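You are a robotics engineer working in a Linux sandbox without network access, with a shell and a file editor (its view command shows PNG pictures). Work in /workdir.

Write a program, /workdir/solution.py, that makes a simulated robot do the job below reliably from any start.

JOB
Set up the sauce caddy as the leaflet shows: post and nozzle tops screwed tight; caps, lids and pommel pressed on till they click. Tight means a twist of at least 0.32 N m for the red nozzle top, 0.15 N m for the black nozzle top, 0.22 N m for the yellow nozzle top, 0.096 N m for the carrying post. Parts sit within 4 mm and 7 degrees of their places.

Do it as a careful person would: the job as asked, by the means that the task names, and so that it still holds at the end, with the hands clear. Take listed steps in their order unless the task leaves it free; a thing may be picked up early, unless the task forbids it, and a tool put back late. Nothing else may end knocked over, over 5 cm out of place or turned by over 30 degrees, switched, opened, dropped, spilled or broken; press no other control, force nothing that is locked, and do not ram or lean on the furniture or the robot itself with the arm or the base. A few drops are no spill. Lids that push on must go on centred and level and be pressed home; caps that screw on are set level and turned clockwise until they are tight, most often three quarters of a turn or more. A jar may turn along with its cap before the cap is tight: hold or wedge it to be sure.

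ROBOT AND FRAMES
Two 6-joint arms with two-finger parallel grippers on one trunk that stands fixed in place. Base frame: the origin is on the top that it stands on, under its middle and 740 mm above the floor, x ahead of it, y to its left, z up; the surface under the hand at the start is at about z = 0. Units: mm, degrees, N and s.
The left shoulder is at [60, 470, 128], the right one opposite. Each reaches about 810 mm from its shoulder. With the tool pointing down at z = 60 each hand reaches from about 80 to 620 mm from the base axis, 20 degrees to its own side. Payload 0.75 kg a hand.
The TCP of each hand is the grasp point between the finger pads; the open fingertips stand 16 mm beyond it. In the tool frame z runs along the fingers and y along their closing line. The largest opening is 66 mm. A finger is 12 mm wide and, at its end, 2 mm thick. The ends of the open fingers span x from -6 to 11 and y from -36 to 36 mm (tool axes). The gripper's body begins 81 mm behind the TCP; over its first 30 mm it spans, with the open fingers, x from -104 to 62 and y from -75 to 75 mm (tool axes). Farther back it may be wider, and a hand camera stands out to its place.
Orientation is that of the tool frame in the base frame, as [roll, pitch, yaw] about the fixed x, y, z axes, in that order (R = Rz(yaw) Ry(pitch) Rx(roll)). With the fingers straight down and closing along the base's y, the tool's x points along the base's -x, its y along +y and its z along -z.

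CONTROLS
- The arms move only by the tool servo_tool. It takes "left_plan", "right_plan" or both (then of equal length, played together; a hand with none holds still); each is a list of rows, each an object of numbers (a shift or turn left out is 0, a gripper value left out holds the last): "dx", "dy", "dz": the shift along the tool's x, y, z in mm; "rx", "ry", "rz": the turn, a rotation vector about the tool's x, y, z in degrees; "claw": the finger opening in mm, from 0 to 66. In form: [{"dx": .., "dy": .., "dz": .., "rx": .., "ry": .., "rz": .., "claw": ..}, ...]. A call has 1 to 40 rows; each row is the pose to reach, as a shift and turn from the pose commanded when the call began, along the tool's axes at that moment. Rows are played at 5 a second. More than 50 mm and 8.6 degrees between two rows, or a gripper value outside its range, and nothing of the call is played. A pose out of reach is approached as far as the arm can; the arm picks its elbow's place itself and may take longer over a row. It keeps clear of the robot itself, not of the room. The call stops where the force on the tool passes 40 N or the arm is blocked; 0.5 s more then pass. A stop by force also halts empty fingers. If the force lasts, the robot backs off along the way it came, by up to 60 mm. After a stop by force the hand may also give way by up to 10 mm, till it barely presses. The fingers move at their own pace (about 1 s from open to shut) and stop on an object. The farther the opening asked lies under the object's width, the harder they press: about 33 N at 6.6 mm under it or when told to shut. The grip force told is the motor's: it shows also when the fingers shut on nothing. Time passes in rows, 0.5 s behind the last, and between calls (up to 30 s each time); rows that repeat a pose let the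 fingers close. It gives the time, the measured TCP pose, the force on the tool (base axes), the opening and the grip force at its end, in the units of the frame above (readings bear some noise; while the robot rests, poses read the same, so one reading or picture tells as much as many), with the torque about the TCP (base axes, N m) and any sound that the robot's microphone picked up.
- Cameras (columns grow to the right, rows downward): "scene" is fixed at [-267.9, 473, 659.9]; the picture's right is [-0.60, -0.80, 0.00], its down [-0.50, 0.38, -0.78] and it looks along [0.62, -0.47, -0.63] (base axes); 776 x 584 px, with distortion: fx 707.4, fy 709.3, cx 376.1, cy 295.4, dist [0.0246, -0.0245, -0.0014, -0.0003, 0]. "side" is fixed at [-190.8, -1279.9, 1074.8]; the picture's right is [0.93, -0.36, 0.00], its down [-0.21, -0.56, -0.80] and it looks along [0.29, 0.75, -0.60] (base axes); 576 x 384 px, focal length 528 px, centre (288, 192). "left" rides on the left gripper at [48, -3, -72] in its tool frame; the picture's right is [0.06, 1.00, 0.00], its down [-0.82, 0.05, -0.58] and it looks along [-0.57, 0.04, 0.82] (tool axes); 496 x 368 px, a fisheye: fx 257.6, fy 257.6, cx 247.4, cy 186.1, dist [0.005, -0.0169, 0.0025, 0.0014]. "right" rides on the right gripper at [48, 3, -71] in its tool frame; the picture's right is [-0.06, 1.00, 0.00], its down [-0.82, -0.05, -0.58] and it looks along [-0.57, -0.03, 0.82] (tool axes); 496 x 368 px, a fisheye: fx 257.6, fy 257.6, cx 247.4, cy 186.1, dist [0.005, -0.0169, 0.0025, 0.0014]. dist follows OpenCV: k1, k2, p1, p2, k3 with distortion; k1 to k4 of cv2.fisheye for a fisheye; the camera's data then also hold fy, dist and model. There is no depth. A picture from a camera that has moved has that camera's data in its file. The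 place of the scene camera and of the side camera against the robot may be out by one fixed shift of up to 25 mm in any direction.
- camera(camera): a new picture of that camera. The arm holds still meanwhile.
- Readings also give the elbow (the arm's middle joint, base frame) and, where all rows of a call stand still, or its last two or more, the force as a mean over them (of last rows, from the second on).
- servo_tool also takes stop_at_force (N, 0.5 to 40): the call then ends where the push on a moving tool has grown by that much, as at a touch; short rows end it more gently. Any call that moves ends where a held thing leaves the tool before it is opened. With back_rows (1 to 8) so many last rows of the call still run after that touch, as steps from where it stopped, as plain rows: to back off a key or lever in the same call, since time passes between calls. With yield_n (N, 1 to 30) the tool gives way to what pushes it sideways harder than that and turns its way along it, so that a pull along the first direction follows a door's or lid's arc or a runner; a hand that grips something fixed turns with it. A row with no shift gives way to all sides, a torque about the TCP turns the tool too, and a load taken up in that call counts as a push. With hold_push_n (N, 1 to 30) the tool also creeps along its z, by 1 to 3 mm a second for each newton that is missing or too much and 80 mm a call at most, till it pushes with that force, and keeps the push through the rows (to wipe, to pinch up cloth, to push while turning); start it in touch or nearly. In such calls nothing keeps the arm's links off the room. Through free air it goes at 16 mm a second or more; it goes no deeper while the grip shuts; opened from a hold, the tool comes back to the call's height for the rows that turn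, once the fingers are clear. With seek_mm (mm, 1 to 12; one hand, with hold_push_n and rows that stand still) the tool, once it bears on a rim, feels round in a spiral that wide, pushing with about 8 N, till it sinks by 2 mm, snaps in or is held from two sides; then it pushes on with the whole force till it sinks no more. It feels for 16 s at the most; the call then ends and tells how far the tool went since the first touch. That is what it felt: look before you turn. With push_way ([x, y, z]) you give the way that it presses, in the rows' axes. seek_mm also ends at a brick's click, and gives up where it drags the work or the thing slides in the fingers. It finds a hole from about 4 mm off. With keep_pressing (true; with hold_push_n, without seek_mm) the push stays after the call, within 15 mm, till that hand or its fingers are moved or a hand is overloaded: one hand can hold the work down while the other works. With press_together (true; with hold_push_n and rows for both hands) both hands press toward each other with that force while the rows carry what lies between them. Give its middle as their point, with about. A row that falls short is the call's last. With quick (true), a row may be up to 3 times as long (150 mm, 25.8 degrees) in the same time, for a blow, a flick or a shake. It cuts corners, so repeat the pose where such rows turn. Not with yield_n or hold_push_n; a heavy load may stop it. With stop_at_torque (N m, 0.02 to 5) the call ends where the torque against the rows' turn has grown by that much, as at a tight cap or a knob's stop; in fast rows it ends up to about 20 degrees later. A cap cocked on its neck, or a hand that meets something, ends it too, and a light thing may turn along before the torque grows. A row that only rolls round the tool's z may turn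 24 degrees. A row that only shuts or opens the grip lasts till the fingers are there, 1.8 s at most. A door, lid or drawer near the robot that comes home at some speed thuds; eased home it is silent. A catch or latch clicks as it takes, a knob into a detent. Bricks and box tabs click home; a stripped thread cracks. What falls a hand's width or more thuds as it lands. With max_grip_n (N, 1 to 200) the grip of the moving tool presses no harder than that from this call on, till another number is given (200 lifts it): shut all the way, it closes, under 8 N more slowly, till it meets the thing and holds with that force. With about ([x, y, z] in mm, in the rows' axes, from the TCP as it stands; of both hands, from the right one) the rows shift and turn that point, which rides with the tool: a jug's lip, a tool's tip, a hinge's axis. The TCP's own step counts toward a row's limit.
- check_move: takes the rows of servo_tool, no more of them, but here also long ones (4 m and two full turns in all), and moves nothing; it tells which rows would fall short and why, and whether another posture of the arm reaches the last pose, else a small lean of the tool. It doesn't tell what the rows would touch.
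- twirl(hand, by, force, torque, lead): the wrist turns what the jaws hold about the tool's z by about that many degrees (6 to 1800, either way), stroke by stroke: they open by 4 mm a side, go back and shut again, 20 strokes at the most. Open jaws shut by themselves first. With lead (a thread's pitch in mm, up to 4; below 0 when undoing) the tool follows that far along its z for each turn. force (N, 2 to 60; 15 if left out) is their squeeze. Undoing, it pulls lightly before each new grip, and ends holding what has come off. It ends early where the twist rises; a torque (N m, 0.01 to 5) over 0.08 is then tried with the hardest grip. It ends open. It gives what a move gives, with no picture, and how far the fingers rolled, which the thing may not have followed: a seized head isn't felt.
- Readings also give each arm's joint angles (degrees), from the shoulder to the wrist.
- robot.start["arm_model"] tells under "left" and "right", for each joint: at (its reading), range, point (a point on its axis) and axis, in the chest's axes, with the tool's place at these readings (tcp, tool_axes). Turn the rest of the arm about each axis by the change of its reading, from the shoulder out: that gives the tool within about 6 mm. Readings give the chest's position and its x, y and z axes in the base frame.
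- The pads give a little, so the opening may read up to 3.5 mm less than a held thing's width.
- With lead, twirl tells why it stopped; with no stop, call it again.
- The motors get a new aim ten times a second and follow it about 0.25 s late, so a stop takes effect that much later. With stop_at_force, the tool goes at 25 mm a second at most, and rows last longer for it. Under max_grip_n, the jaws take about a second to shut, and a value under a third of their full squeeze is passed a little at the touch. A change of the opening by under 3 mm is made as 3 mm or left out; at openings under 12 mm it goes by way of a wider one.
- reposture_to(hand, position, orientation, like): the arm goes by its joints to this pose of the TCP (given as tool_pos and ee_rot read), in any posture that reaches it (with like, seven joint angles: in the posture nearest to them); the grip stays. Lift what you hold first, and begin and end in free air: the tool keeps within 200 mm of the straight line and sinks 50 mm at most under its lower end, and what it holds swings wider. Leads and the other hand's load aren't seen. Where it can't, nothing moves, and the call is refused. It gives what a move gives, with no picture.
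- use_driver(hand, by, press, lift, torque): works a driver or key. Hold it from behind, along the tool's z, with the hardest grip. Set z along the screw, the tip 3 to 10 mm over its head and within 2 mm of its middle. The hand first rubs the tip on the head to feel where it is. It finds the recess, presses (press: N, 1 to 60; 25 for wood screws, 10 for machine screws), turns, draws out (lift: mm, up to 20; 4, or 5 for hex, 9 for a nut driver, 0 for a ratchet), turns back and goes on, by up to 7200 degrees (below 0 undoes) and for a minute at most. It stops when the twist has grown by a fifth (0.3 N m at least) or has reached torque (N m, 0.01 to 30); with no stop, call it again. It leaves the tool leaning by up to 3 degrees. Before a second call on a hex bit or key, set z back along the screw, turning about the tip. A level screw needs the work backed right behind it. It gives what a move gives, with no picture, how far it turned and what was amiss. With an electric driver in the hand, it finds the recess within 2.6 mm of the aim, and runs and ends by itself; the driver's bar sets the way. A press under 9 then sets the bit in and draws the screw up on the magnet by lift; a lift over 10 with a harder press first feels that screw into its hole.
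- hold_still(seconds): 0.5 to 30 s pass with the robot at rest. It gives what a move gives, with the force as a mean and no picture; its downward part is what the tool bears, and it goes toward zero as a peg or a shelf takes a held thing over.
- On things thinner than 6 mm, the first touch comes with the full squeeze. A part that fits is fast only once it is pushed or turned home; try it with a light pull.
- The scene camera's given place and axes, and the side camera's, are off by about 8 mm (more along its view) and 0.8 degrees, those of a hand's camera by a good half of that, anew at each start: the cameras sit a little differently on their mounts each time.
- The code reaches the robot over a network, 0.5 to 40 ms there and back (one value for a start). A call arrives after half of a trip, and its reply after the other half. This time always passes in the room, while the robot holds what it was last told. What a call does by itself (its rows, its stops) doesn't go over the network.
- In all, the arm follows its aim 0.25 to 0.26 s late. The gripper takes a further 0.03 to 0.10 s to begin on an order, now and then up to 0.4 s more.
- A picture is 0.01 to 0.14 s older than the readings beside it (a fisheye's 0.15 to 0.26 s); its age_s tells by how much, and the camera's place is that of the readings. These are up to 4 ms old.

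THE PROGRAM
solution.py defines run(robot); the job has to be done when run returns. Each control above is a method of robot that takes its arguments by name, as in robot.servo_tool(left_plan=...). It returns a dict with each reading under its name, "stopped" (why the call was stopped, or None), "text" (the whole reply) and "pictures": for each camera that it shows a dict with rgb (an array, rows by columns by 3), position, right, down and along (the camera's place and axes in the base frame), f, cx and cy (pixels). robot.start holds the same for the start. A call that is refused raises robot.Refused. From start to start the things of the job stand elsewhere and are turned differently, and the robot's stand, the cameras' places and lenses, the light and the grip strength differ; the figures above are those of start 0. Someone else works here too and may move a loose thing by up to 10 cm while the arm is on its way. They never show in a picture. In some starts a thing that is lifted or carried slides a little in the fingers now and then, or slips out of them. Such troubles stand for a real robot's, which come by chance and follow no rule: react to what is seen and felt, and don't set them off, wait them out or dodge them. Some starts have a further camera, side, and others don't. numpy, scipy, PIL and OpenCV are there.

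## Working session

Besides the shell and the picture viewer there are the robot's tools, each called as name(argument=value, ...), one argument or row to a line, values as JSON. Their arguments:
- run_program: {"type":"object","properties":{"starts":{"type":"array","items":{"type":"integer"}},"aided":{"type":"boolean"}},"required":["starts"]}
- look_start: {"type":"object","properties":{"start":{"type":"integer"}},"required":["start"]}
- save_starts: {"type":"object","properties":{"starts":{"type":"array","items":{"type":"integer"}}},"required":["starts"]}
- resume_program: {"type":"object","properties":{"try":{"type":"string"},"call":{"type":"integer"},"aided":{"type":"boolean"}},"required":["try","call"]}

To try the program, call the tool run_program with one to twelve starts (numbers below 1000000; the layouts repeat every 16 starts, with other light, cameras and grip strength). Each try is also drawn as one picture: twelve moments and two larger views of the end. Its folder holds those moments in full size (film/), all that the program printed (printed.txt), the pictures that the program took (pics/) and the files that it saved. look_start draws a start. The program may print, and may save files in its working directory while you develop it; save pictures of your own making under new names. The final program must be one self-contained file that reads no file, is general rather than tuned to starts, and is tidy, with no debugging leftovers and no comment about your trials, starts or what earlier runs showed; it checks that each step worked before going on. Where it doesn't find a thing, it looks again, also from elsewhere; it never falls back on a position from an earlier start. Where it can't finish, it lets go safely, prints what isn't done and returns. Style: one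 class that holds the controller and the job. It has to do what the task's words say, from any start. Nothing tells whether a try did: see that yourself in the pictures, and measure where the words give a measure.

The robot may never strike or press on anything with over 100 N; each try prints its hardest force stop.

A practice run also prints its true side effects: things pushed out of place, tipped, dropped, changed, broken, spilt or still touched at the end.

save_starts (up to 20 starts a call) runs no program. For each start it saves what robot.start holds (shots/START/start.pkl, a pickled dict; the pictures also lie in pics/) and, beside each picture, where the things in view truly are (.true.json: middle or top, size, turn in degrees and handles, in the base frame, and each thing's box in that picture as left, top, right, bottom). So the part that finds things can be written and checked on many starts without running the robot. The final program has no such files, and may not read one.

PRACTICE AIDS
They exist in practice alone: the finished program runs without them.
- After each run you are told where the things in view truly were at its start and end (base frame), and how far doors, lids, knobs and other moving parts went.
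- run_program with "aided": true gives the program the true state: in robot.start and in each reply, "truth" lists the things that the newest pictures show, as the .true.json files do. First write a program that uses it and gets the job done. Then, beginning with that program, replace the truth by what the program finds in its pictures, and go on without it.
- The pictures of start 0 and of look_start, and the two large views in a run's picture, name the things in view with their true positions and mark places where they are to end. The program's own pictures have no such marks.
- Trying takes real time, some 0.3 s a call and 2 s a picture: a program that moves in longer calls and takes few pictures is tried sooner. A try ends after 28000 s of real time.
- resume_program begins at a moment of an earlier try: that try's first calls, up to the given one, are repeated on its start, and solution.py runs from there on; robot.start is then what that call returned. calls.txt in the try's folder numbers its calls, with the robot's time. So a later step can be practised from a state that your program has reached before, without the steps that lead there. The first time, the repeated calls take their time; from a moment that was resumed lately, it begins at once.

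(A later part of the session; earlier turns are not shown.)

```bash
cd /workdir; cat src/a_geo.py src/b_vision.py
```

```text
"""Sets up the sauce caddy: post, bottles, nozzle tops, tip caps, pots, lids, spoons, pommel.

Lengths are in mm and angles in degrees. Places are given in the caddy's frame: its origin lies
on the table under the stud, and its axes are those of the base.
"""
from types import SimpleNamespace

import cv2
import numpy as np
from scipy.sparse.csgraph import dijkstra
from scipy.spatial.transform import Rotation

SIDE = {'left': 1, 'right': -1}
OTHER = {'left': 'right', 'right': 'left'}
EX, EY, EZ = np.eye(3)
DOWN = np.diag([-1.0, 1.0, -1.0])
JOINT_LOW = np.array([-120, -95, 20, -150, 12, -170])
JOINT_HIGH = np.array([120, 66, 165, 150, 121, 170])
OPEN = 66.0


# ---------------------------------------------------------------- poses and arms

def unit(v):
    return v / (np.linalg.norm(v, axis=-1, keepdims=True) + 1e-12)


def turn(vector):
    """Rotation matrices of rotation vectors."""
    v = np.radians(np.asarray(vector, float))
    angle = np.linalg.norm(v, axis=-1)[..., None, None] / np.pi
    skew = np.cross(np.eye(3), v[..., None, :])
    return np.eye(3) + np.sinc(angle) * skew + np.sinc(angle / 2) ** 2 / 2 * skew @ skew


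def about(axis, angle):
    return turn(np.asarray(angle, float)[..., None] * axis)


def turn_vector(rotation):
    return Rotation.from_matrix(rotation).as_rotvec(degrees=True)


def swing(a, b):
    """The least rotation that takes direction a to direction b."""
    normal = np.cross(a, b)
    size = np.linalg.norm(normal)
    return about(normal / size if size > 1e-9 else EX, np.degrees(np.arctan2(size, a @ b)))


def pose(place=(0, 0, 0), rotation=np.eye(3)):
    shape = np.broadcast_shapes(np.shape(place)[:-1], np.shape(rotation)[:-2])
    out = np.zeros(shape + (4, 4))
    out[..., :3, :3], out[..., :3, 3], out[..., 3, 3] = rotation, place, 1
    return out


def inverse(frame):
    back = np.swapaxes(frame[..., :3, :3], -1, -2)
    return pose(-(back @ frame[..., :3, 3:])[..., 0], back)


def carry(frame, points):
    return points @ np.swapaxes(frame[..., :3, :3], -1, -2) + frame[..., None, :3, 3]


def nudged(frame, twist):
    """The frame shifted, and turned about its own origin, along the outer axes."""
    return pose(frame[..., :3, 3] + twist[..., :3], turn(twist[..., 3:]) @ frame[..., :3, :3])


def twist_between(a, b):
    rotation = b[..., :3, :3] @ np.swapaxes(a[..., :3, :3], -1, -2)
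    angles = turn_vector(rotation.reshape(-1, 3, 3)).reshape(rotation.shape[:-1])
    return np.concatenate([b[..., :3, 3] - a[..., :3, 3], angles], -1)


def raised(frame, height):
    return pose(np.asarray(height, float)[..., None] * EZ) @ frame


def facing(yaw, lean=0.0):
    """A tool that points down, leans by lean toward yaw, and whose camera looks toward yaw."""
    return about(EZ, yaw) @ about(EY, -np.asarray(lean, float)) @ DOWN


def shoulder(hand):
    return np.array([60.0, 470.0 * SIDE[hand], 128.0])


def arm_points(hand, q):
    """Elbow, wrist and tool axes at the joint angles q."""
    s = -SIDE[hand]
    upper = about(EZ, s * q[..., 0]) @ about(EY, q[..., 1])
    fore = upper @ about(EY, q[..., 2])
    elbow = shoulder(hand) + upper @ [59.55, 0, 300]
    tool = fore @ about(EZ, s * q[..., 3]) @ about(EY, q[..., 4]) @ about(EZ, s * q[..., 5])
    return elbow, elbow + 300 * fore[..., 2], tool


def forward(hand, q):
    _, wrist, tool = arm_points(hand, q)
    return pose(wrist + 200 * tool[..., 2], tool)


def backward(hand, frame):
    """Joint angles for tool poses, elbow up; NaN where the arm is too short."""
    s, upper, kink = -SIDE[hand], np.hypot(59.55, 300), np.degrees(np.arctan2(59.55, 300))
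    x, y, z = np.moveaxis(frame[..., :3, 3] - 200 * frame[..., :3, 2] - shoulder(hand), -1, 0)
    cosine = (x * x + y * y + z * z - upper ** 2 - 300 ** 2) / (600 * upper)
    bend = np.arccos(np.clip(cosine, -1, 1))
    waist = np.degrees(np.arctan2(y, x))
    lift = np.degrees(np.arctan2(np.hypot(x, y), z)
                      - np.arctan2(300 * np.sin(bend), upper + 300 * np.cos(bend)))
    bend = np.degrees(bend)
    w = np.swapaxes(about(EZ, waist) @ about(EY, lift + bend), -1, -2) @ frame[..., :3, :3]
    wrist = np.degrees([s * np.arctan2(w[..., 1, 2], w[..., 0, 2]),
                        np.arccos(np.clip(w[..., 2, 2], -1, 1)),
                        s * np.arctan2(w[..., 2, 1], -w[..., 2, 0])])
    q = np.stack([s * waist, lift - kink, bend + kink, *wrist], -1)
    return np.where((cosine > 1)[..., None], np.nan, q)


def joint_room(q):
    """How far the tightest joint is from its limit; negative for a pose out of reach."""
    return np.nan_to_num(np.minimum(q - JOINT_LOW, JOINT_HIGH - q).min(-1), nan=-99.0)
from a_geo import *
# ---------------------------------------------------------------- shapes

CIRCLE = about(EZ, np.arange(0, 360, 9.0))[..., 0]


def lathe(*profile):
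    """Corners of a convex body of revolution, from (radius, height) pairs."""
    return np.vstack([radius * CIRCLE + height * EZ for radius, height in profile])


def block(low, high):
    return np.array(np.meshgrid(*zip(low, high)), float).reshape(3, -1).T


BALL = lathe((0.5, -0.9), (1, -0.35), (1, 0.35), (0.5, 0.9))[::3]
TRAY = block((-99.9, -386.2, 0), (190.1, 394.6, 10.6))
PLATE = block((-84.4, -146.8, 9), (84.5, 156.1, 12))
TRAY_FLOOR, PLATE_TOP = 9.0, 12.0

# Each kind of part: its convex pieces as (radius, height) profiles, and the height of its grip.
PROFILES = {
    'post': [[(9, 0), (9, 160)], [(4.7, 160), (4.7, 174)]],
    'bottle': [[(24, 0), (24, 86), (16, 98)], [(16, 98), (16, 114)]],
    'nozzle': [[(20, 0), (20, 15)], [(7.5, 15), (4.3, 28)], [(4, 28), (3, 44)]],
    'cap': [[(7, 0), (7, 16.5), (5.5, 18)]],
    'pot': [[(24, 0), (24.7, 44)]],
    'lid': [[(28.5, 0), (28.5, 12)]],
    'spoon': [[(4, 0), (4, 70)], [(4, 69), (9, 75), (11, 85), (9, 95), (3, 101)]],
    'pommel': [[(13, 0), (13, 14)], [(13, 14), (19, 19), (19, 26), (10, 32)]]}
BODIES = {kind: [lathe(*piece) for piece in pieces] for kind, pieces in PROFILES.items()}
BODIES['spoon'][1][:, 0] = BODIES['spoon'][1][:, 0] * 0.3
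HEIGHT = {kind: pieces[-1][-1][1] for kind, pieces in PROFILES.items()}
RADIUS = {kind: max(r for piece in pieces for r, _ in piece) for kind, pieces in PROFILES.items()}

# Each colour: the mix of red, green and blue that shows its edges; hue, saturation, value.
COLOURS = {
    'red': ((1, -1.1, 0), (-20, 15), (0.38, 1), (25, 999)),
    'orange': ((1, -1.1, 0), (13, 32), (0.45, 1), (40, 999)),
    'brown': ((1, -1.25, 0), (18, 36), (0.36, 0.75), (40, 175)),
    'yellow': ((0.39, 0.39, -1), (33, 54), (0.45, 1), (25, 999)),
    'green': ((-0.94, 1, 0), (72, 170), (0.22, 1), (15, 999)),
    'blue': ((-1, 0, 1), (195, 245), (0.12, 1), (20, 190)),
    'black': ((-1 / 6, -1 / 6, -1 / 6), (-60, 300), (0, 0.5), (0, 92)),
    'pale': ((-0.4, -0.4, 1), (-60, 300), (0, 0.15), (100, 999))}
TRAY_COLOUR = np.array([210.0, 198.0, 160.0])


def floor_at(points):
    """Height of the table, tray or plate under points."""
    height = np.zeros(np.shape(points)[:-1])
    for body, top in ((TRAY, TRAY_FLOOR), (PLATE, PLATE_TOP)):
        over = (points[..., :2] > body[0, :2]) & (points[..., :2] < body[-1, :2])
        height = np.where(over.all(-1), top, height)
    return height


def middle(part):
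    return part.frame[:3, 3] + part.frame[:3, 2] * HEIGHT[part.kind] / 2


def bodies(part, frame=None):
    return [carry(part.frame if frame is None else frame, b) for b in BODIES[part.kind]]


def upright(axis):
    """The axes of a part whose z is axis and whose y is level."""
    heading = np.degrees(np.arctan2(axis[1], axis[0]))
    return about(EZ, heading) @ about(EY, np.degrees(np.arccos(np.clip(axis[2], -1, 1))))


def resting(kind, spots, axis):
    """Poses of a part that rests on the floor, its middle over spots and its axis as given."""
    rotation = upright(axis)
    corners = (np.vstack(BODIES[kind]) - HEIGHT[kind] / 2 * EZ) @ rotation.T
    height = floor_at(spots) - corners[:, 2].min()
    return pose(spots * [1, 1, 0] + height[..., None] * EZ - HEIGHT[kind] / 2 * axis, rotation)


# Outline of the +y finger as its camera sees it, with the jaws shut: start, end, samples.
FINGER_EDGES = [((15.29, 17.61, -20), (8.44, 2.56, 14.2), 16),
                ((3.38, 0.0, 15.74), (0.07, 0.0, 15.64), 6),
                ((-2.54, 0.22, 12.97), (-25.58, 6.67, -50), 24)]
FINGER_BODY = [np.array([(8, 1.5, 17), (5, 0, 16), (-1.6, 0, 16), (-30, 7.5, -62), (-30, 30, -62),
                         (20, 28, -44), (20, 5, -44)], float),
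               block((-30, 7.5, -75), (30, 32, -44))]


# ---------------------------------------------------------------- pictures

def project(view, points):
    """Pixels of points in a fisheye view."""
    c = (points - view.camera[:3, 3]) @ view.camera[:3, :3]
    radius = np.hypot(c[..., 0], c[..., 1]) + 1e-9
    angle = np.arctan2(radius, c[..., 2])
    bent = angle * np.polyval(view.lens, np.minimum(angle, 1.4) ** 2)
    return view.centre + view.focus * c[..., :2] * (bent / radius)[..., None]


def sample(image, pixels, smooth=False):
    """Values of an image at pixels; zero outside of it."""
    flat = pixels.reshape(-1, 2).astype(np.float32)
    grid = np.resize(flat, (len(flat) // 1000 + 1, 1000, 2))
    values = cv2.remap(image, grid, None, cv2.INTER_LINEAR if smooth else cv2.INTER_NEAREST)
    return values.ravel()[:len(flat)].reshape(pixels.shape[:-1])


def outline(view, corners, step=3.0):
    """Points on the outline of a convex body, about step pixels apart, and their tangents."""
    rays = unit(corners - view.camera[:3, 3])
    below = (rays[:, 2] < -0.02).all()
    frame = swing(EZ, unit(np.array([1e-3, 0, -1])) if below else unit(rays.mean(0)))
    local = rays @ frame
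    if local[:, 2].min() < 0.015:
        return np.zeros((0, 3)), np.zeros((0, 3))
    flat = (1000 * local[:, :2] / local[:, 2:]).astype(np.float32)
    first = cv2.convexHull(flat, returnPoints=False)[:, 0]
    second = np.roll(first, -1)
    lengths = np.linalg.norm(rays[first] - rays[second], axis=1) * view.focus[0]
    ends = np.cumsum(lengths)
    along = np.arange(step / 2, ends[-1], step)
    side = np.searchsorted(ends, along)
    a, b = corners[first[side]], corners[second[side]]
    share = 1 - (ends[side] - along) / lengths[side]
    near, far = (np.linalg.norm(end - view.camera[:3, 3], axis=1) for end in (a, b))
    share = share * near / (share * near + (1 - share) * far)
    return a + (b - a) * share[:, None], unit(b - a)


def silhouette(view, bodies, grow=0):
    """Mask of the pixels that convex bodies cover."""
    mask = np.zeros(view.rgb.shape[:2], np.uint8)
    for corners in bodies:
        points = outline(view, corners, 2.0)[0]
        points = points[unit(points - view.camera[:3, 3]) @ view.camera[:3, 2] > -0.3]
        if len(points) > 2:
            cv2.fillPoly(mask, [np.round(16 * project(view, points)).astype(np.int32)], 1, shift=4)
    return cv2.dilate(mask, np.ones((2 * grow + 1,) * 2, np.uint8))


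def find_edges(view, points, tangents, image, usable, reach, contrast):
    """Looks across an outline for the place where the image falls off.

    Gives the points whose edge was found, how far outside it lies in pixels, and by how many
    pixels a shift of the point would move it outward.
    """
    if not len(points):
        return np.zeros((0, 3)), np.zeros(0), np.zeros((0, 3))
    pixels = project(view, points)
    slopes = np.stack([project(view, points + 0.05 * e) - pixels for e in np.eye(3)], -1) / 0.05
    normals = unit((slopes @ tangents[..., None])[..., 0])[:, ::-1] * [1, -1]
    steps = np.arange(-reach - 2, reach + 2.01, 0.5)
    across = pixels[:, None] + steps[:, None] * normals[:, None]
    kernel = np.array([[1, 1, 1, 0.6, 0, -0.6, -1, -1, -1]]) / 3.6
    fall = cv2.filter2D(sample(image, across, True), -1, kernel)[:, 4:-4]
    seen = sample(usable, across) > 0
    fall, steps = fall * (seen[:, :-8] & seen[:, 8:]), steps[4:-4]
    peak = np.zeros_like(fall, bool)
    peak[:, 1:-1] = (fall[:, 1:-1] >= fall[:, :-2]) & (fall[:, 1:-1] >= fall[:, 2:])
    best = np.argmax(peak * fall * np.exp(-0.35 * (steps / reach) ** 2), 1).clip(1, len(steps) - 2)
    rows = np.arange(len(best))
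    a, b, c = (fall[rows, best + k] for k in (-1, 0, 1))
    offsets = steps[best] + 0.25 * np.clip((a - c) / (a - 2 * b + c - 1e-9), -2, 2)
    found = peak[rows, best] & (b > contrast) & (a > 0) & (c > 0)
    return points[found], offsets[found], (normals[:, None] @ slopes)[found, 0]


def edge_equations(edges, pivot, spread):
    """Robust normal equations for the twist about pivot that lays outlines on their edges."""
    points, offsets, slopes = (np.concatenate(column) for column in zip(*edges))
    jacobian = np.hstack([slopes, np.radians(np.cross(points - pivot, slopes))])
    trust = 1 / (1 + (offsets / spread) ** 2) ** 2
    weighted = jacobian.T * trust / spread ** 2
    return weighted @ jacobian, weighted @ offsets, int((abs(offsets) < 1).sum())


def channel(view, mix):
    return cv2.GaussianBlur(view.rgb.astype(np.float32) @ np.float32(mix), (0, 0), 0.5)


YELLOWNESS, DARKNESS = np.array([0.5, 0.5, -1]), np.array([-1, -1, -1]) / 6


def finger_outline(gap):
    points, tangents = [], []
    for side in (1, -1):
        for start, end, count in FINGER_EDGES:
            points.append((np.linspace(start, end, count) + gap / 2 * EY) * [1, side, 1])
            tangents.append(np.tile(unit(np.subtract(start, end)) * [side, 1, side], (count, 1)))
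    return np.vstack(points), np.vstack(tangents)


def finger_bodies(gap):
    return [(corners + gap / 2 * EY) * [1, side, 1] for corners in FINGER_BODY for side in (1, -1)]


def fit_mount(view, mount):
    """Camera pose in the tool frame, and its information, from the outline of the fingers."""
    view = SimpleNamespace(**{**vars(view), 'camera': mount})
    dark, usable = channel(view, DARKNESS), np.ones(view.rgb.shape[:2], np.uint8)
    points, tangents = finger_outline(view.gap)
    along = unit(project(view, points + tangents) - project(view, points))
    outward = 4 * along[:, ::-1] * [1, -1]
    shifts = np.mgrid[-20:20.1:1.5, -20:20.1:1.5, -15:15.1:3].reshape(3, -1).T @ mount[:3, :3].T
    pixels = project(view, points - shifts[:, None])
    fall = sample(dark, pixels - outward) - sample(dark, pixels + outward)
    view.camera = pose(shifts[np.clip(fall, -10, 25).sum(1).argmax()]) @ mount
    prior = np.diag(1 / np.array([8, 8, 8, 0.4, 0.4, 0.4]) ** 2)
    for reach in (10, 8, 6, 4, 3, 3):
        edges = [find_edges(view, points, tangents, dark, usable, reach, 10)]
        weight, pull, _ = edge_equations(edges, view.camera[:3, 3], reach / 4)
        pull = -pull + prior @ twist_between(view.camera, mount)
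        view.camera = nudged(view.camera, np.linalg.solve(weight + prior, pull))
    return view.camera, weight


def search_tray(view):
    """The level shift of the camera that lays the tray's pattern best on the picture."""
    cell, reach = 5.0, 36
    x, y = np.meshgrid(np.arange(-330, 420, cell), np.arange(-630, 630, cell), indexing='ij')
    pixels = project(view, np.stack([x, y, np.full_like(x, TRAY_FLOOR)], -1))
    tint = channel(view, YELLOWNESS) / (channel(view, -2 * DARKNESS) + 30)
    seen = sample(view.free, pixels) > 0
    tint = sample(tint, pixels)
    tint = np.clip(tint, *np.percentile(tint[seen], [15, 92]))
    tint = (tint - tint[seen].mean()) * seen
    inside = [(x > b[0, 0]) & (x < b[-1, 0]) & (y > b[0, 1]) & (y < b[-1, 1]) for b in (TRAY, PLATE)]
    pattern = np.float32(inside[0] & ~inside[1])[reach:-reach, reach:-reach]
    match = cv2.matchTemplate(np.float32(tint), pattern, cv2.TM_CCORR)
    return -cell * np.append(np.array(np.unravel_index(match.argmax(), match.shape)) - reach, 0)


def fit_camera(view, usable, prior, reaches):
    """Moves the view's camera till tray and plate lie on their edges.

    Gives the information that the edges hold on its pose, and how many of them agree.
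    """
    yellow, start = channel(view, YELLOWNESS), view.camera
    for reach in reaches:
        edges = [find_edges(view, *outline(view, body, 4.0), sign * yellow, usable, reach, 7)
                 for body, sign in ((TRAY, 1), (PLATE, -1))]
        weight, pull, agree = edge_equations(edges, view.camera[:3, 3], reach / 4)
        pull = -pull + prior @ twist_between(view.camera, start)
        view.camera = nudged(view.camera, np.linalg.solve(weight + prior, pull))
    return weight, agree


def colour_mask(view, colour):
    if colour not in view.masks:
        smooth = cv2.GaussianBlur(view.rgb, (0, 0), 0.7) * np.float32(view.gain)
        hsv = cv2.cvtColor(smooth, cv2.COLOR_RGB2HSV)
        hsv[..., 0] = (hsv[..., 0] + 60) % 360 - 60
        low, high = np.array(COLOURS[colour][1:]).T
        view.masks[colour] = np.uint8(((hsv >= low) & (hsv <= high)).all(-1))
    return view.masks[colour]


def agreement(part, frame, views, usables):
    """How well a part at this pose explains the patch of its colour: 1 at best."""
    hits, counts, size = np.zeros(2), np.zeros(2), 0
    for view, usable in zip(views, usables):
        shape, colour = silhouette(view, bodies(part, frame)), colour_mask(view, part.colour)
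        inner = cv2.erode(shape, np.ones((3, 3), np.uint8))
        near, far = (cv2.dilate(shape, np.ones((k, k), np.uint8)) for k in (3, 9))
        for k, zone in enumerate((inner & usable, (far - near) & usable)):
            hits[k] += np.count_nonzero(zone & colour)
            counts[k] += np.count_nonzero(zone)
        size += np.count_nonzero(inner)
    inside, around = hits / (counts + 5)
    return (inside - around) * min(1.0, 4 * counts[0] / (size + 1))


def fit_part(part, frame, views, usables, spread, axes=np.eye(3), reaches=(8, 6, 4, 3, 3),
             pivot=None):
    """The pose near frame that lays the part's outline on its edges, and how many agree.

    spread tells how far it may shift along and turn about the given axes.
    """
    both = np.kron(np.eye(2), axes)
    prior = both @ np.diag(1 / np.square(spread)) @ both.T
    images = [channel(view, COLOURS[part.colour][0] * view.gain) for view in views]
    offset = pose(EZ * HEIGHT[part.kind] / 2 if pivot is None else pivot)
    start = centre = frame @ offset
    for reach in reaches:
        pieces, edges = bodies(part, centre @ inverse(offset)), []
        for view, image, usable in zip(views, images, usables):
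            for k, piece in enumerate(pieces):
                points, tangents = outline(view, piece, 2.5)
                outer = sample(silhouette(view, pieces[:k] + pieces[k + 1:]), project(view, points))
                edges.append(find_edges(view, points[outer == 0], tangents[outer == 0], image,
                                        usable, reach, 9))
        weight, pull, agree = edge_equations(edges, centre[:3, 3], reach / 4)
        pull = pull + prior @ twist_between(centre, start)
        centre = nudged(centre, np.linalg.solve(weight + prior, pull))
    return centre @ inverse(offset), agree


def likely_poses(part, views, usables, spots, axes, count=4):
    """The resting poses, over spots, at which most of the part lies on its colour."""
    skin = np.vstack([lathe(*np.linspace(piece[0], piece[1], 4))[::7]
                      for piece in PROFILES[part.kind][:1 + (part.kind == 'pommel')]])
    skin = (skin - skin.mean(0)) * 0.88 + skin.mean(0)
    votes = [np.float32(usable) * (np.float32(colour_mask(view, part.colour)) * 2 - 1)
             for view, usable in zip(views, usables)]
    scores, frames = [], []
    for axis in axes:
        trials = resting(part.kind, spots, axis)
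        cores = carry(trials, skin.mean(0)[None])[:, 0]
        trials = trials[sum(sample(vote, project(view, cores))
                            for view, vote in zip(views, votes)) > 0]
        points = carry(trials, skin)
        scores.append(sum(sample(vote, project(view, points)).mean(-1)
                          for view, vote in zip(views, votes)))
        frames.append(trials)
    scores, frames, best = np.concatenate(scores), np.concatenate(frames), []
    centres = carry(frames, skin.mean(0)[None])[:, 0]
    while len(best) < count and len(scores) and scores.max() > 0:
        top = scores.argmax()
        best.append(frames[top])
        scores[np.linalg.norm(centres - centres[top], axis=1) < 1.5 * RADIUS[part.kind] + 5] = 0
    return best
```

```bash
cd /workdir; cat src/c_sense.py
```

```text
from b_vision import *
# ---------------------------------------------------------------- the robot and its job

# An arm's model: joint offsets, sag at shoulder and elbow, camera mount, origin of the caddy.
MODEL_GUESS = np.array([0, -0.3, -0.6, 0, 0, 0, 0.3, 0.6, 0, 0, 0, 0, 0, 0, 280, -30, 0])
MODEL_SPREAD = np.array([0.6, 0.6, 0.6, 2, 2, 2, 0.2, 0.3, 6, 6, 6, 0.4, 0.4, 0.4, 200, 200, 3])
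POSE_NOISE = np.diag(np.array([0.4, 0.4, 0.4, 0.08, 0.08, 0.08]) ** 2)
MOUNT_NOISE = np.diag(np.array([0.2, 0.2, 0.2, 0.1, 0.1, 0.15]) ** 2)


def softened(weight, noise):
    return np.linalg.solve(np.eye(6) + weight @ noise, weight)


def joint_errors(model, q):
    errors = np.broadcast_to(model[:6], q.shape).copy()
    fore = np.sin(np.radians(q[..., 1] + q[..., 2]))
    errors[..., 1] += model[6] * (np.sin(np.radians(q[..., 1] + 11)) + fore) / 1.5
    errors[..., 2] += model[7] * fore
    return errors


SAUCES = {'red': 120, 'black': 40, 'yellow': -40}
RELISHES = {'green': 120, 'orange': 40, 'blue': -40}
SPOONS = {'first': ((150, 115), (55, -118)), 'second': ((150, 65), (0, -118)),
          'third': ((150, 15), (-55, -118))}
POST_STAND = (150, -55)
# The caddy's own rings, sockets, holders and stud: x, y, radius, top.
FIXTURES = ([(50, y, 28.7, 42) for y in SAUCES.values()]
            + [(-50, y, 29.5, 28) for y in RELISHES.values()]
            + [(*holder, 9, 31) for holder, _ in SPOONS.values()]
            + [(*socket, 7.5, 42) for _, socket in SPOONS.values()] + [(0, 0, 3, 27)])
# The feet of the arms and of the camera pole, in the base frame.
FEET = [(60, 470, 102, 75), (60, -470, 102, 75), (0, 0, 52, 100)]
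POLE = np.array([(0, 0, 60), (-200, 0, 690.0)])
LYING = about(EZ, np.arange(0, 360, 30.0))[..., 0]
ON_FLOOR = np.array([50, 50, 0.01, 0.01, 0.01, 0.01])


class Sense:
    def __init__(self, robot):
        self.robot, self.now = robot, robot.start
        self.arms = {hand: SimpleNamespace(model=MODEL_GUESS.copy(), mount=None, fingers=None,
                                           sights=[], tweak=np.zeros(6), aim=self.reading(hand), adrift=True,
                                           drift=np.zeros(6), way=np.zeros(6), held=None) for hand in SIDE}
        self.parts = {}
        self.gains = {hand: np.ones(3) for hand in SIDE}
        for kind, colours in (('bottle', ('red', 'yellow', 'black')), ('pot', RELISHES),
                              ('lid', RELISHES), ('nozzle', SAUCES), ('pommel', ['brown']),
                              ('cap', SAUCES)):
            for colour in colours:
                self.add_part(f'{colour} {kind}', kind, colour)
        self.add_part('post', 'post', 'pale', pose([*POST_STAND, TRAY_FLOOR]))
        for name, (holder, _) in SPOONS.items():
            self.add_part(f'{name} spoon', 'spoon', 'pale', pose([*holder, TRAY_FLOOR]))

    def add_part(self, name, kind, colour, frame=None):
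        self.parts[name] = SimpleNamespace(name=name, kind=kind, colour=colour, frame=frame,
                                           in_hand=None, done=False)

    def standing_about(self, *except_for):
        """The parts whose places are known and that no hand holds."""
        return [part for part in self.parts.values() if part.frame is not None
                and part.in_hand is None and not any(part is other for other in except_for)]

    # ------------------------------------------------------------ readings and calibration

    def reading(self, hand):
        rotation = Rotation.from_euler('xyz', self.now[hand + '_ee_rot'], degrees=True)
        return pose(self.now[hand + '_tool_pos'], rotation.as_matrix())

    def joints(self, hand):
        return backward(hand, self.reading(hand))

    def gap(self, hand):
        return self.now[hand + '_finger_gap']

    def modelled(self, hand, q, model):
        return pose(-model[14:]) @ forward(hand, q + joint_errors(model, q))

    def tool(self, hand):
        """Where the tool truly is."""
        arm = self.arms[hand]
        return nudged(self.modelled(hand, self.joints(hand), arm.model), arm.tweak)

    def joints_for(self, hand, frames):
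        """The joint readings at which the tool truly is at these poses."""
        arm = self.arms[hand]
        q = backward(hand, pose(arm.model[14:]) @ nudged(frames, -arm.tweak))
        return q - joint_errors(arm.model, q)

    def calibrate(self, hand):
        """Fits the arm's model to all camera poses that were measured so far."""
        arm = self.arms[hand]
        q, cameras, weights = (np.array(column) for column in zip(*arm.sights))
        weights = np.concatenate([weights, [arm.fingers[1]]])

        def misfit(model):
            mount = nudged(arm.mount, model[8:14])
            return np.vstack([twist_between(cameras, self.modelled(hand, q, model) @ mount),
                              twist_between(arm.fingers[0], mount)])

        prior = np.diag(1 / MODEL_SPREAD ** 2)
        for step in range(4):
            error = misfit(arm.model)
            slopes = np.stack([misfit(arm.model + 0.01 * e) - error for e in np.eye(17)], -1) / 0.01
            size = np.einsum('ni,nij,nj->n', error, weights, error)
            trust = 1 / (1 + size / 12) if step else np.ones(len(size))
            weighted = np.swapaxes(slopes, 1, 2) @ weights * trust[:, None, None]
            pull = (weighted @ error[..., None]).sum(0)[:, 0] + prior @ (arm.model - MODEL_GUESS)
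            arm.model = arm.model - np.linalg.solve((weighted @ slopes).sum(0) + prior, pull)

    def snap(self, hand):
        """A picture of a hand's camera, in the tool's frame."""
        arm = self.arms[hand]
        shot = self.robot.camera(camera=hand)['pictures'][hand]
        view = SimpleNamespace(rgb=shot['rgb'], hand=hand, gap=self.gap(hand), masks={},
                               focus=np.array([shot['f'], shot['fy']]),
                               centre=np.array([shot['cx'], shot['cy']]),
                               lens=np.append(np.flip(shot['dist']), 1))
        axes = np.array([shot['right'], shot['down'], shot['along']]).T
        camera = pose(shot['position'], Rotation.from_matrix(axes).as_matrix())
        if arm.mount is None:
            arm.mount = inverse(self.reading(hand)) @ camera
        if len(arm.sights) == 0:
            mount, weight = fit_mount(view, arm.mount)
            arm.fingers = mount, softened(weight, MOUNT_NOISE)
            arm.model[8:14] = twist_between(arm.mount, mount)
        view.q = backward(hand, camera @ inverse(arm.mount))
        view.camera = nudged(arm.mount, arm.model[8:14])
        rows, columns = np.indices(view.rgb.shape[:2])
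        rim = np.hypot(columns - view.centre[0], rows - view.centre[1]) > 262
        rim[:2] = rim[-2:] = rim[:, :2] = rim[:, -2:] = True
        view.free = np.uint8(~rim & (silhouette(view, finger_bodies(view.gap), 2) == 0))
        return view

    def place_view(self, view):
        arm = self.arms[view.hand]
        view.tool = self.modelled(view.hand, view.q, arm.model)
        view.camera = view.tool @ nudged(arm.mount, arm.model[8:14])

    def look(self, hand):
        """Takes a picture and improves the calibration with the tray and plate in it."""
        arm, view = self.arms[hand], self.snap(hand)
        self.place_view(view)
        usable = view.free
        if not arm.sights:
            view.camera = pose(search_tray(view)) @ view.camera
            spread, reaches, needed = [30, 30, 8, 3, 3, 3], (25, 25, 20, 20, 15, 15, 10, 10), 140
        elif len(arm.sights) < 4:
            spread, reaches, needed = [5, 5, 3, 1, 1, 1], (16, 16, 12, 10), 60
        else:
            spread, reaches, needed = [2, 2, 2, 0.5, 0.5, 0.5], (), 30
        prior = np.diag(1 / np.square(spread))
        weight, view.agree = fit_camera(view, usable, prior, reaches + (7, 5, 4, 3, 3))
        arm.tweak = np.zeros(6)
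        if view.agree >= needed:
            arm.sights.append((view.q, view.camera, softened(weight, POSE_NOISE)))
            self.calibrate(hand)
        self.place_view(view)
        bare = silhouette(view, [TRAY]) & usable & (1 - silhouette(view, [PLATE], 4))
        if np.count_nonzero(bare) > 3000 and view.agree >= needed:
            tray = np.median(view.rgb[bare > 0], axis=0)
            gain = TRAY_COLOUR / tray
            if tray.max() > 245:
                gain = self.gains[hand] / self.gains[hand][2] * gain[2]
            self.gains[hand] = gain
        view.gain = self.gains[hand]
        return view

    # ------------------------------------------------------------ finding things

    def usable(self, view, part):
        """The pixels where no other known thing hides the part or could be taken for it."""
        eye, hiding = view.camera[:3, 3], []
        distance = np.inf if part.frame is None else np.linalg.norm(middle(part) - eye)
        for other in self.standing_about(part):
            alike = other.colour == part.colour or part.colour in ('black', 'brown')
            if alike or np.linalg.norm(middle(other) - eye) < distance and other.colour != 'pale':
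                hiding += bodies(other)
        if part.colour == 'black':
            origin = self.arms[view.hand].model[14:]
            hiding += [lathe((r, 0), (r, top)) + [x, y, 0] - origin for x, y, r, top in FEET]
            elbow = arm_points(view.hand, view.q)[0]
            for a, b, r in ((*POLE, 24), (shoulder(view.hand), elbow, 50),
                            (shoulder(view.hand) - 90 * EZ, shoulder(view.hand), 62),
                            (shoulder(view.hand) - [190, 0, 90], shoulder(view.hand) - 90 * EZ, 62)):
                joints = np.linspace(a, b, 4) - origin
                hiding += [np.vstack([r * BALL + c, r * BALL + d]) for c, d in zip(joints, joints[1:])]
            hiding += [lathe((6, 30), (6, 42)) + [*socket, 0] for _, socket in SPOONS.values()]
        return view.free & (1 - silhouette(view, hiding, 1))

    def search(self, part, views, spots, axes):
        """The best resting pose for a part in these views, and how well it agrees with them."""
        usables, best = [self.usable(view, part) for view in views], (0.0, None)
        for frame in likely_poses(part, views, usables, spots, axes):
            spread = ON_FLOOR + [0, 0, 0, 0, 0, 30 * (abs(frame[2, 2]) < 0.7)]
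            frame = fit_part(part, frame, views, usables, spread, reaches=(5, 4, 3))[0]
            best = max(best, (agreement(part, frame, views, usables), frame), key=lambda b: b[0])
        return best
```

```bash
cd /workdir; cat src/d_move.py src/e_job.py
```

```text
from c_sense import *


def box_points(low, high, step=14.0):
    """Points on the faces of a box."""
    axes = [np.linspace(a, b, int(np.ceil((b - a) / step)) + 1) for a, b in zip(low, high)]
    points = np.array(np.meshgrid(*axes)).reshape(3, -1).T
    return points[((points == low) | (points == high)).any(1)]


def finger_points():
    """Points on the +y finger with the jaws shut."""
    sections = [(16, -2, 6, 0, 2), (11, -4, 9, 0.5, 4.5), (5, -6, 11, 1, 7), (-3, -9, 12, 2, 10.5),
                (-12, -12, 14, 3, 14.5), (-22, -16, 16, 4, 19), (-33, -20, 19, 5, 23),
                (-44, -24, 22, 6, 27), (-55, -28, 30, 7, 30), (-67, -30, 30, 7, 31)]
    return np.array([(x, y, z) for z, x0, x1, y0, y1 in sections
                     for x in np.linspace(x0, x1, 3 + (z < -20)) for y in (y0, y1)])


FINGER_POINTS = finger_points()
HAND_POINTS = np.vstack([box_points((-28, -75, -110), (30, 75, -81)),
                         box_points((38, -16, -92), (62, 16, -62)),
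                         box_points((-104, -23, -135), (-58, 23, -85), 16),
                         box_points((-58, -20, -140), (-28, 20, -110), 20),
                         box_points((-34, -38, -170), (36, 38, -110), 20)])
STIFFNESS = np.array([0.75, 5.0, 4.4, 0.18, 0.65, 0.18])  # N m a degree
LEVEL, PLUNGE = [0, 4], [1, 2]  # the joints that shift the tool sideways, and up or down


def cylinder_distance(points, radius, low, high):
    side = np.hypot(points[..., 0], points[..., 1]) - radius
    end = np.maximum(low - points[..., 2], points[..., 2] - high)
    return np.hypot(np.maximum(side, 0), np.maximum(end, 0)) + np.minimum(np.maximum(side, end), 0)


def rod_distance(points, a, b):
    share = np.clip((points - a) @ (b - a) / ((b - a) @ (b - a)), 0, 1)
    return np.linalg.norm(points - a - share[..., None] * (b - a), axis=-1)


def eased(count):
    share = np.arange(1, count + 1) / count
    return 0.55 * share + 0.45 * share ** 2 * (3 - 2 * share)


def joint_play(q):
    """By how much the joints sag under their aim, and by how much friction holds them back."""
    upper = np.radians(q[1])
    out = (59.55 * np.cos(upper) + 300 * np.sin(upper) + 300 * np.sin(upper + np.radians(q[2]))) / 100
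    return (np.array([0, 0.05 - 0.23 * out, -0.45, 0, 0, 0]),
            np.array([0.12, 0.1 + 0.13 * out, 0.36, 0.14, 0.18, 0.12]))


class Trouble(Exception):
    """A step went wrong in a way that a new attempt may mend."""


class Move(Sense):
    # ------------------------------------------------------------ clearance

    def hand_points(self, gap):
        finger = FINGER_POINTS + gap / 2 * EY
        return np.vstack([finger, finger * [1, -1, 1], HAND_POINTS])

    def clearance(self, hand, q, gap, load=None, ignore=()):
        """Least distance between the arm, at each row of joint readings, and all else.

        load is a part and its pose in the tool frame; it counts as a piece of the arm.
        """
        arm = self.arms[hand]
        origin = arm.model[14:]
        elbow, wrist, axes = arm_points(hand, q + joint_errors(arm.model, q))
        local = self.hand_points(gap)
        if load is not None:
            skin = [lathe(*np.linspace(a, b, 2 + int(b[1] - a[1]) // 14))[::4]
                    for piece in PROFILES[load[0].kind] for a, b in zip(piece, piece[1:])]
            local = np.vstack([local, carry(load[1], np.vstack(skin))])
            ignore = (*ignore, load[0])
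        points = carry(pose(wrist + 200 * axes[..., 2] - origin, axes), local)
        fore = wrist[:, None] + (elbow - wrist)[:, None] * np.linspace(0, 1, 9)[:, None] - origin
        points = np.concatenate([points, fore], 1)
        radii = np.append(np.zeros(len(local)), [42, 42, 36, 33, 33, 36, 40, 45, 50])
        x, y, z = np.moveaxis(points, -1, 0)
        shelf = np.stack([148 - x, y + 90, abs(z - 425) - 12], -1)
        leaflet = np.stack([0.89 * (200 + 0.5 * z - x), abs(y) - 235, z - 285], -1)
        away = np.minimum(shelf.max(-1), leaflet.max(-1))
        low_by_design = np.append(10 * (local[:, 2] > -20), np.zeros(9))
        away = np.minimum(away, np.minimum(390 - x, z - floor_at(points) + low_by_design))
        away = np.minimum(away, rod_distance(points + origin, *POLE) - 24)
        least = (away - radii).min(1)
        solids = [(pose(origin * -1 + [x, y, 0]), r, 0, top) for x, y, r, top in FEET]
        solids += [(pose(shoulder(hand) * [1, 1, 0] - origin), 62, 0, 175)]
        solids += [(pose([x, y, 0]), r, 0, top) for x, y, r, top in FIXTURES]
        for part in self.standing_about(*ignore):
            solids += [(part.frame, max(r for r, _ in piece), piece[0][1], piece[-1][1])
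                       for piece in PROFILES[part.kind]]
        low, high = points.min(1) - 45, points.max(1) + 45
        for frame, radius, bottom, top in solids:
            ends = carry(frame, np.array([bottom * EZ, top * EZ]))
            near = ((high > ends.min(0) - radius) & (low < ends.max(0) + radius)).all(1)
            if near.any():
                inside = carry(inverse(frame), points[near])
                away = cylinder_distance(inside, radius, bottom, top) - radii
                least[near] = np.minimum(least[near], away.min(1))
        other = OTHER[hand]
        elbow, wrist, axes = arm_points(other, self.joints(other))
        for a, b, radius in ((elbow, wrist, 45), (wrist, wrist + 200 * axes[:, 2], 45),
                             (wrist + 85 * axes[:, 2], wrist + 90 * axes[:, 2], 110)):
            away = rod_distance(points[:, ::5] + origin, a, b) - radius - radii[::5]
            least = np.minimum(least, away.min(1))
        return least

    def load(self, hand):
        part = self.arms[hand].held
        return None if part is None else (part, part.in_hand)

    def stretch(self, hand, a, b, step=8.0):
        """Joint readings from a to b, so dense that nothing on the hand skips more than step."""
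        size = abs(b - a) @ np.radians([500, 500, 400, 150, 250, 110]) * 0.7
        return np.linspace(a, b, int(size / step) + 2)

    def route(self, hand, start, goal, gap, margin):
        """Corners of a clear path through joint space, or None."""
        load = self.load(hand)
        ends = self.clearance(hand, np.array([start, goal]), gap, load)
        ends_at = forward(hand, np.array([start, goal]))

        def clear(a, b):
            q = self.stretch(hand, a, b)
            apart = np.linalg.norm(forward(hand, q)[:, None, :3, 3] - ends_at[:, :3, 3], axis=-1)
            wanted = np.minimum(margin, (ends - 1.5 + 0.15 * apart).min(1))
            return all((self.clearance(hand, q[k], gap, load) >= wanted[k]).all()
                       for k in (slice(None, None, 6), slice(None)))

        def drawn_back(q):
            frame = forward(hand, q)
            inward = unit((shoulder(hand) - frame[:3, 3]) * [1, 1, 0])
            shifts = [up * EZ + back * inward for up in (25, 55, 90, 140, 200)
                      for back in (0, 25, 60, 110, 170)]
            shifts += [-far * frame[:3, 2] for far in (40, 90)]
            shifts += [far * frame[:3, 0] * [1, 1, 0] for far in (-70, -30, 30, 70)]
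            trials = backward(hand, pose(np.array(shifts)) @ frame)
            trials = trials[joint_room(trials) > 0]
            return trials[self.clearance(hand, trials, gap, load) > margin] if len(trials) else trials

        if clear(start, goal):
            return [goal]
        home = self.joints_for(hand, self.rest_pose(hand))
        nodes = np.vstack([start, goal, drawn_back(start), drawn_back(goal), home,
                           np.append(home[:5], start[5]), np.append(home[:5], goal[5])])
        costs = (abs(nodes[:, None] - nodes) * [1.5, 1.5, 1, 1, 1, 1]).max(-1) + 12
        checked = {(0, 1): False}
        costs[0, 1] = np.inf
        for _ in range(250):
            total, before = dijkstra(np.where(np.isinf(costs), 0, costs), indices=0,
                                     return_predecessors=True)
            if np.isinf(total[1]):
                break
            chain = [1]
            while chain[0] != 0:
                chain.insert(0, before[chain[0]])
            for edge in zip(chain, chain[1:]):
                if edge not in checked:
                    checked[edge] = clear(*nodes[list(edge)])
                if not checked[edge]:
                    costs[edge] = np.inf
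                    break
            else:
                return list(nodes[chain[1:]])
        return None

    def rest_pose(self, hand):
        return pose(np.array([235, 300 * SIDE[hand], 290]) - self.arms[hand].model[14:], DOWN)

    # ------------------------------------------------------------ moving

    def call(self, tool, **arguments):
        self.now = getattr(self.robot, tool)(**arguments)
        return self.now

    def anchor(self, hand):
        """Makes the robot's commanded pose known again, in free air."""
        arm = self.arms[hand]
        try:
            self.call('reposture_to', hand=hand,
                      position=[float(v) for v in self.now[hand + '_tool_pos']],
                      orientation=[float(v) for v in self.now[hand + '_ee_rot']])
        except self.robot.Refused:
            pass

    def send(self, hand, aims, claw=None, **options):
        """Plays commanded poses; tells whether all of them were played."""
        arm, poses = self.arms[hand], [self.arms[hand].aim]
        for aim in aims:
            twist = twist_between(poses[-1], aim)
            count = int(max(np.linalg.norm(twist[:3]) / 48, np.linalg.norm(twist[3:]) / 8.0)) + 1
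            poses += list(nudged(poses[-1], np.arange(1, count + 1)[:, None] / count * twist))
        poses = np.array(poses[1:])
        while len(poses):
            rows = twist_between(np.eye(4), inverse(arm.aim) @ poses[:40])
            jumps = np.linalg.norm(np.diff(rows[:, 3:], axis=0), axis=1)
            rows = rows[:1 + np.append(jumps > 8.55, True).argmax()]
            plan = [dict(zip(('dx', 'dy', 'dz', 'rx', 'ry', 'rz'), map(float, row))) for row in rows]
            if claw is not None:
                plan[0]['claw'] = float(np.clip(claw, 0, OPEN))
            reply = self.call('servo_tool', **{hand + '_plan': plan}, **options)
            arm.aim, poses = poses[len(rows) - 1], poses[len(rows):]
            if reply['stopped'] or 'out of reach' in reply['text']:
                arm.aim, arm.adrift = self.reading(hand), True
                return False
        return True

    def follow(self, hand, path, rest=0, free=True, strain=0.0, **options):
        """Leads the joints through these readings, with an aim ahead to beat their friction.

        In free air it learns from where they end how far off their aim is just now.
        """
        arm, aims = self.arms[hand], []
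        start = held = self.joints(hand)
        way, run = arm.way * [0, 0.8, 0.8, 0, 0, 0], np.zeros(6)
        for q in path:
            step = np.where(abs(q - held) > 0.02, q - held, 0)
            run = np.where(step * run < 0, 0, run) + step
            way, held = np.where(run, np.sign(run), way), held + step
            sag, friction = joint_play(q)
            aims.append(forward(hand, q + sag + arm.drift + way * friction + strain))
        played, arm.way = self.send(hand, aims + aims[-1:] * rest, **options), np.sign(way)
        if played and free:
            lead, moved = backward(hand, arm.aim) - self.joints(hand) - sag, self.joints(hand) - start
            arm.drift = np.where((moved * way > 0.05) | (abs(run) > 0.8),
                                 lead - np.sign(way) * friction,
                                 np.clip(arm.drift, lead - friction, lead + friction))
        return played

    def steer(self, hand, goal, point, joints, force=(0, 0, 0), **options):
        """One step of some joints that takes a point on the tool to where the goal has it."""
        q, model, spot = self.joints(hand), self.arms[hand].model, pose(point)
        here = self.modelled(hand, q, model) @ spot
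        levers = twist_between(here, self.modelled(hand, q + 0.01 * np.eye(6), model) @ spot) / 0.01
        weights = np.array([1, 1, 1 if 1 in joints else 0, 0.1, 0.1, 0.05])
        error = twist_between(self.tool(hand) @ spot, goal @ spot)
        q[joints] += np.linalg.lstsq((levers[joints] * weights).T, error * weights, rcond=None)[0]
        strain = np.degrees(levers[:, :3] @ force) / 1000 / STIFFNESS
        return self.follow(hand, [q], strain=strain, **options)

    def travel(self, hand, goal, claw=None, rest=1):
        """Takes the tool to a pose by a path that is clear of everything."""
        arm = self.arms[hand]
        if arm.adrift:
            arm.aim, arm.adrift = self.reading(hand), False
            self.anchor(hand)
        arm.tweak, arm.drift = np.zeros(6), 0.6 * arm.drift
        here, there = self.joints(hand), self.joints_for(hand, goal)
        gap = max(self.gap(hand), claw or 0)
        routes = (self.route(hand, here, there, gap, margin) for margin in (14, 8, 3))
        corners = joint_room(there) > -1 and next(filter(None, routes), None)
        if not corners:
            raise Trouble('no clear way for the arm')
        path = []
        for a, b in zip([here] + corners, corners):
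            whole = forward(hand, np.linspace(a, b, 9))
            steps = 8 * twist_between(whole[:-1], whole[1:])
            count = max(np.linalg.norm(steps[:, :3], axis=1).max() / 34,
                        np.linalg.norm(steps[:, 3:], axis=1).max() / 6.2, abs(b - a).max() / 9)
            path += list(a + (b - a) * eased(int(count) + 1)[:, None])
        if not self.follow(hand, path, claw=claw, rest=rest):
            raise Trouble('the arm was stopped on its way')

    def slide(self, hand, goal, step=12.0, **options):
        """Takes the tool to a pose in a straight line."""
        here = self.tool(hand)
        twist = twist_between(here, goal)
        count = int(max(np.linalg.norm(twist[:3]) / step, np.linalg.norm(twist[3:]) / 5)) + 1
        path = self.joints_for(hand, nudged(here, eased(count)[:, None] * twist))
        if not (joint_room(path) > -5).all():
            raise Trouble('a pose is out of reach')
        return self.follow(hand, path, **options)

    def miss(self, hand, goal, point=10 * EZ):
        """How far a point that rides with the tool is from where the goal would have it."""
        return carry(self.tool(hand), point[None])[0] - carry(goal, point[None])[0]

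    def settle(self, hand, goal, point=10 * EZ, within=(0.5, 0.5, 0.8), tries=8):
        """Corrects the tool till that point is where the goal has it."""
        for _ in range(tries):
            if (abs(self.miss(hand, goal, point)) < within).all():
                break
            self.slide(hand, goal)
        return self.miss(hand, goal, point)

    def claw(self, hand, opening, rows=2, **options):
        self.send(hand, [self.arms[hand].aim] * rows, claw=opening, **options)
        return self.gap(hand)
from d_move import *

PAD = np.array([0.5, 0, 10.5])
GRIP_HEIGHT = {'post': 108, 'bottle': 76, 'nozzle': 8, 'cap': 10.5, 'pot': 34, 'lid': 7.5,
               'spoon': 54, 'pommel': 22.5}
GRIP_WIDTH = {'post': 18, 'bottle': 48, 'nozzle': 40, 'cap': 14, 'pot': 49, 'lid': 57, 'spoon': 8,
              'pommel': 38}
YAWS = np.arange(0, 360, 15.0)
LEANS = (0, 12, -12, 24, -24, 36, -36, 48, -48)
# Where each camera looks to find the loose things: x, y and the way it faces.
SURVEY = {'left': [(60, 400, 70), (130, 230, 0), (40, 130, -80), (-30, 320, -170), (-170, 260, -170)],
          'right': [(80, -280, 0), (40, -110, 80), (-30, -300, 170), (-190, -260, 170)]}


def grip_pose(kind, lean, spin=0.0):
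    """The tool's pose in the frame of a part that it holds."""
    return pose(GRIP_HEIGHT[kind] * EZ, facing(spin, lean)) @ pose(-PAD)


def opening_for(kind):
    return min(OPEN, GRIP_WIDTH[kind] + 22.0)


def backed(tool, distance):
    return tool @ pose(-distance * EZ)


class Job(Move):
    def rate(self, hand, tools, gap, load=None, ignore=()):
        """A cost for each tool pose: high near limits and things, infinite where it won't do."""
        q = self.joints_for(hand, tools)
        room = joint_room(q)
        costs = np.full(len(q), np.inf)
        if (room > 0).any():
            space = self.clearance(hand, q[room > 0], gap, load, ignore)
            costs[room > 0] = np.where(space > 2, 40 * np.maximum(0, 1 - space / 12) ** 2, np.inf)
        return costs + 12 * np.maximum(0, 1 - room / 12)

    def effort(self, hand, tools):
        return np.nan_to_num(abs(self.joints_for(hand, tools) - self.joints(hand)).max(-1)) / 40

    def viewpoint(self, hand, target, distance, yaw=None):
        """A tool pose from which the camera has a free look at the target."""
        yaws, leans = (a.ravel() for a in np.meshgrid(YAWS, (0, -12, 12, 24, 36)))
        axes = facing(yaws, leans)
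        mount = self.arms[hand].mount[:3, 3]
        tools = pose(target - axes @ (mount + distance * unit(np.array([-0.22, 0, 1]))), axes)
        costs = self.rate(hand, tools, self.gap(hand), self.load(hand)) + abs(leans + 4) / 6
        costs += self.effort(hand, tools) if yaw is None else abs((yaws - yaw + 180) % 360 - 180) / 8
        if np.isinf(costs.min()):
            raise Trouble('no place to look from')
        return tools[costs.argmin()]

    def survey(self):
        self.views = []
        for hand in SIDE:
            self.anchor(hand)
            self.arms[hand].adrift = False
            tool = self.tool(hand)
            self.slide(hand, pose([min(0, 225 - self.reading(hand)[0, 3]), 0, 0]) @ tool, 35)
        for hand, side in SIDE.items():
            first = np.array([230, 200 * side, 330]) - self.arms[hand].model[14:]
            self.travel(hand, pose(first, DOWN), claw=OPEN)
            self.views.append(self.look(hand))
            for x, y, yaw in SURVEY[hand]:
                self.travel(hand, self.viewpoint(hand, np.array([x, y, 0]), 385, yaw))
                self.views.append(self.look(hand))
            self.travel(hand, self.rest_pose(hand), rest=0)
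        for view in self.views:
            self.place_view(view)
        for part in self.parts.values():
            if part.frame is None:
                hand = 'left' if part.colour in SAUCES else 'right'
                spots = np.mgrid[-380:290:4.0, -560:620:4.0, 0:1].reshape(3, -1).T
                spots = spots[(spots[:, 1] * SIDE[hand] > -60)
                              & (spots[:, 0] + self.arms[hand].model[14] > -110)]
                axes = [EZ, *LYING[:6]] if part.kind == 'cap' else [EZ]
                part.score, frame = self.search(part, [v for v in self.views if v.hand == hand], spots, axes)
                if part.score > 0.3:
                    part.frame = frame

    def plan(self, part, goal, hands=tuple(SIDE), leans=LEANS, ignore=()):
        """The cheapest way to take a part and set it at goal: cost, hand, grips here and there."""
        best = (np.inf, None, None, None)
        for hand in hands:
            for lean in leans:
                grips = grip_pose(part.kind, lean, YAWS)
                gap = opening_for(part.kind)
                takes, puts = part.frame @ grips, goal @ grips
                take = np.maximum(self.rate(hand, takes, gap, ignore=[part]),
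                                  self.rate(hand, raised(takes, 25), gap, ignore=[part]))
                take += self.effort(hand, takes)
                if np.isinf(take.min()):
                    continue
                put = np.maximum(self.rate(hand, puts, gap, ignore=[part, *ignore]),
                                 self.rate(hand, raised(puts, 30), gap, ignore=[part, *ignore]))
                rolls = [np.nan_to_num(self.joints_for(hand, tools)[:, 5]) for tools in (takes, puts)]
                costs = take[:, None] + put + abs(rolls[0][:, None] - rolls[1]) / 40 + abs(lean) / 5
                i, j = np.unravel_index(costs.argmin(), costs.shape)
                best = min(best, (costs[i, j], hand, grips[i], grips[j]), key=lambda b: b[0])
        return best
```

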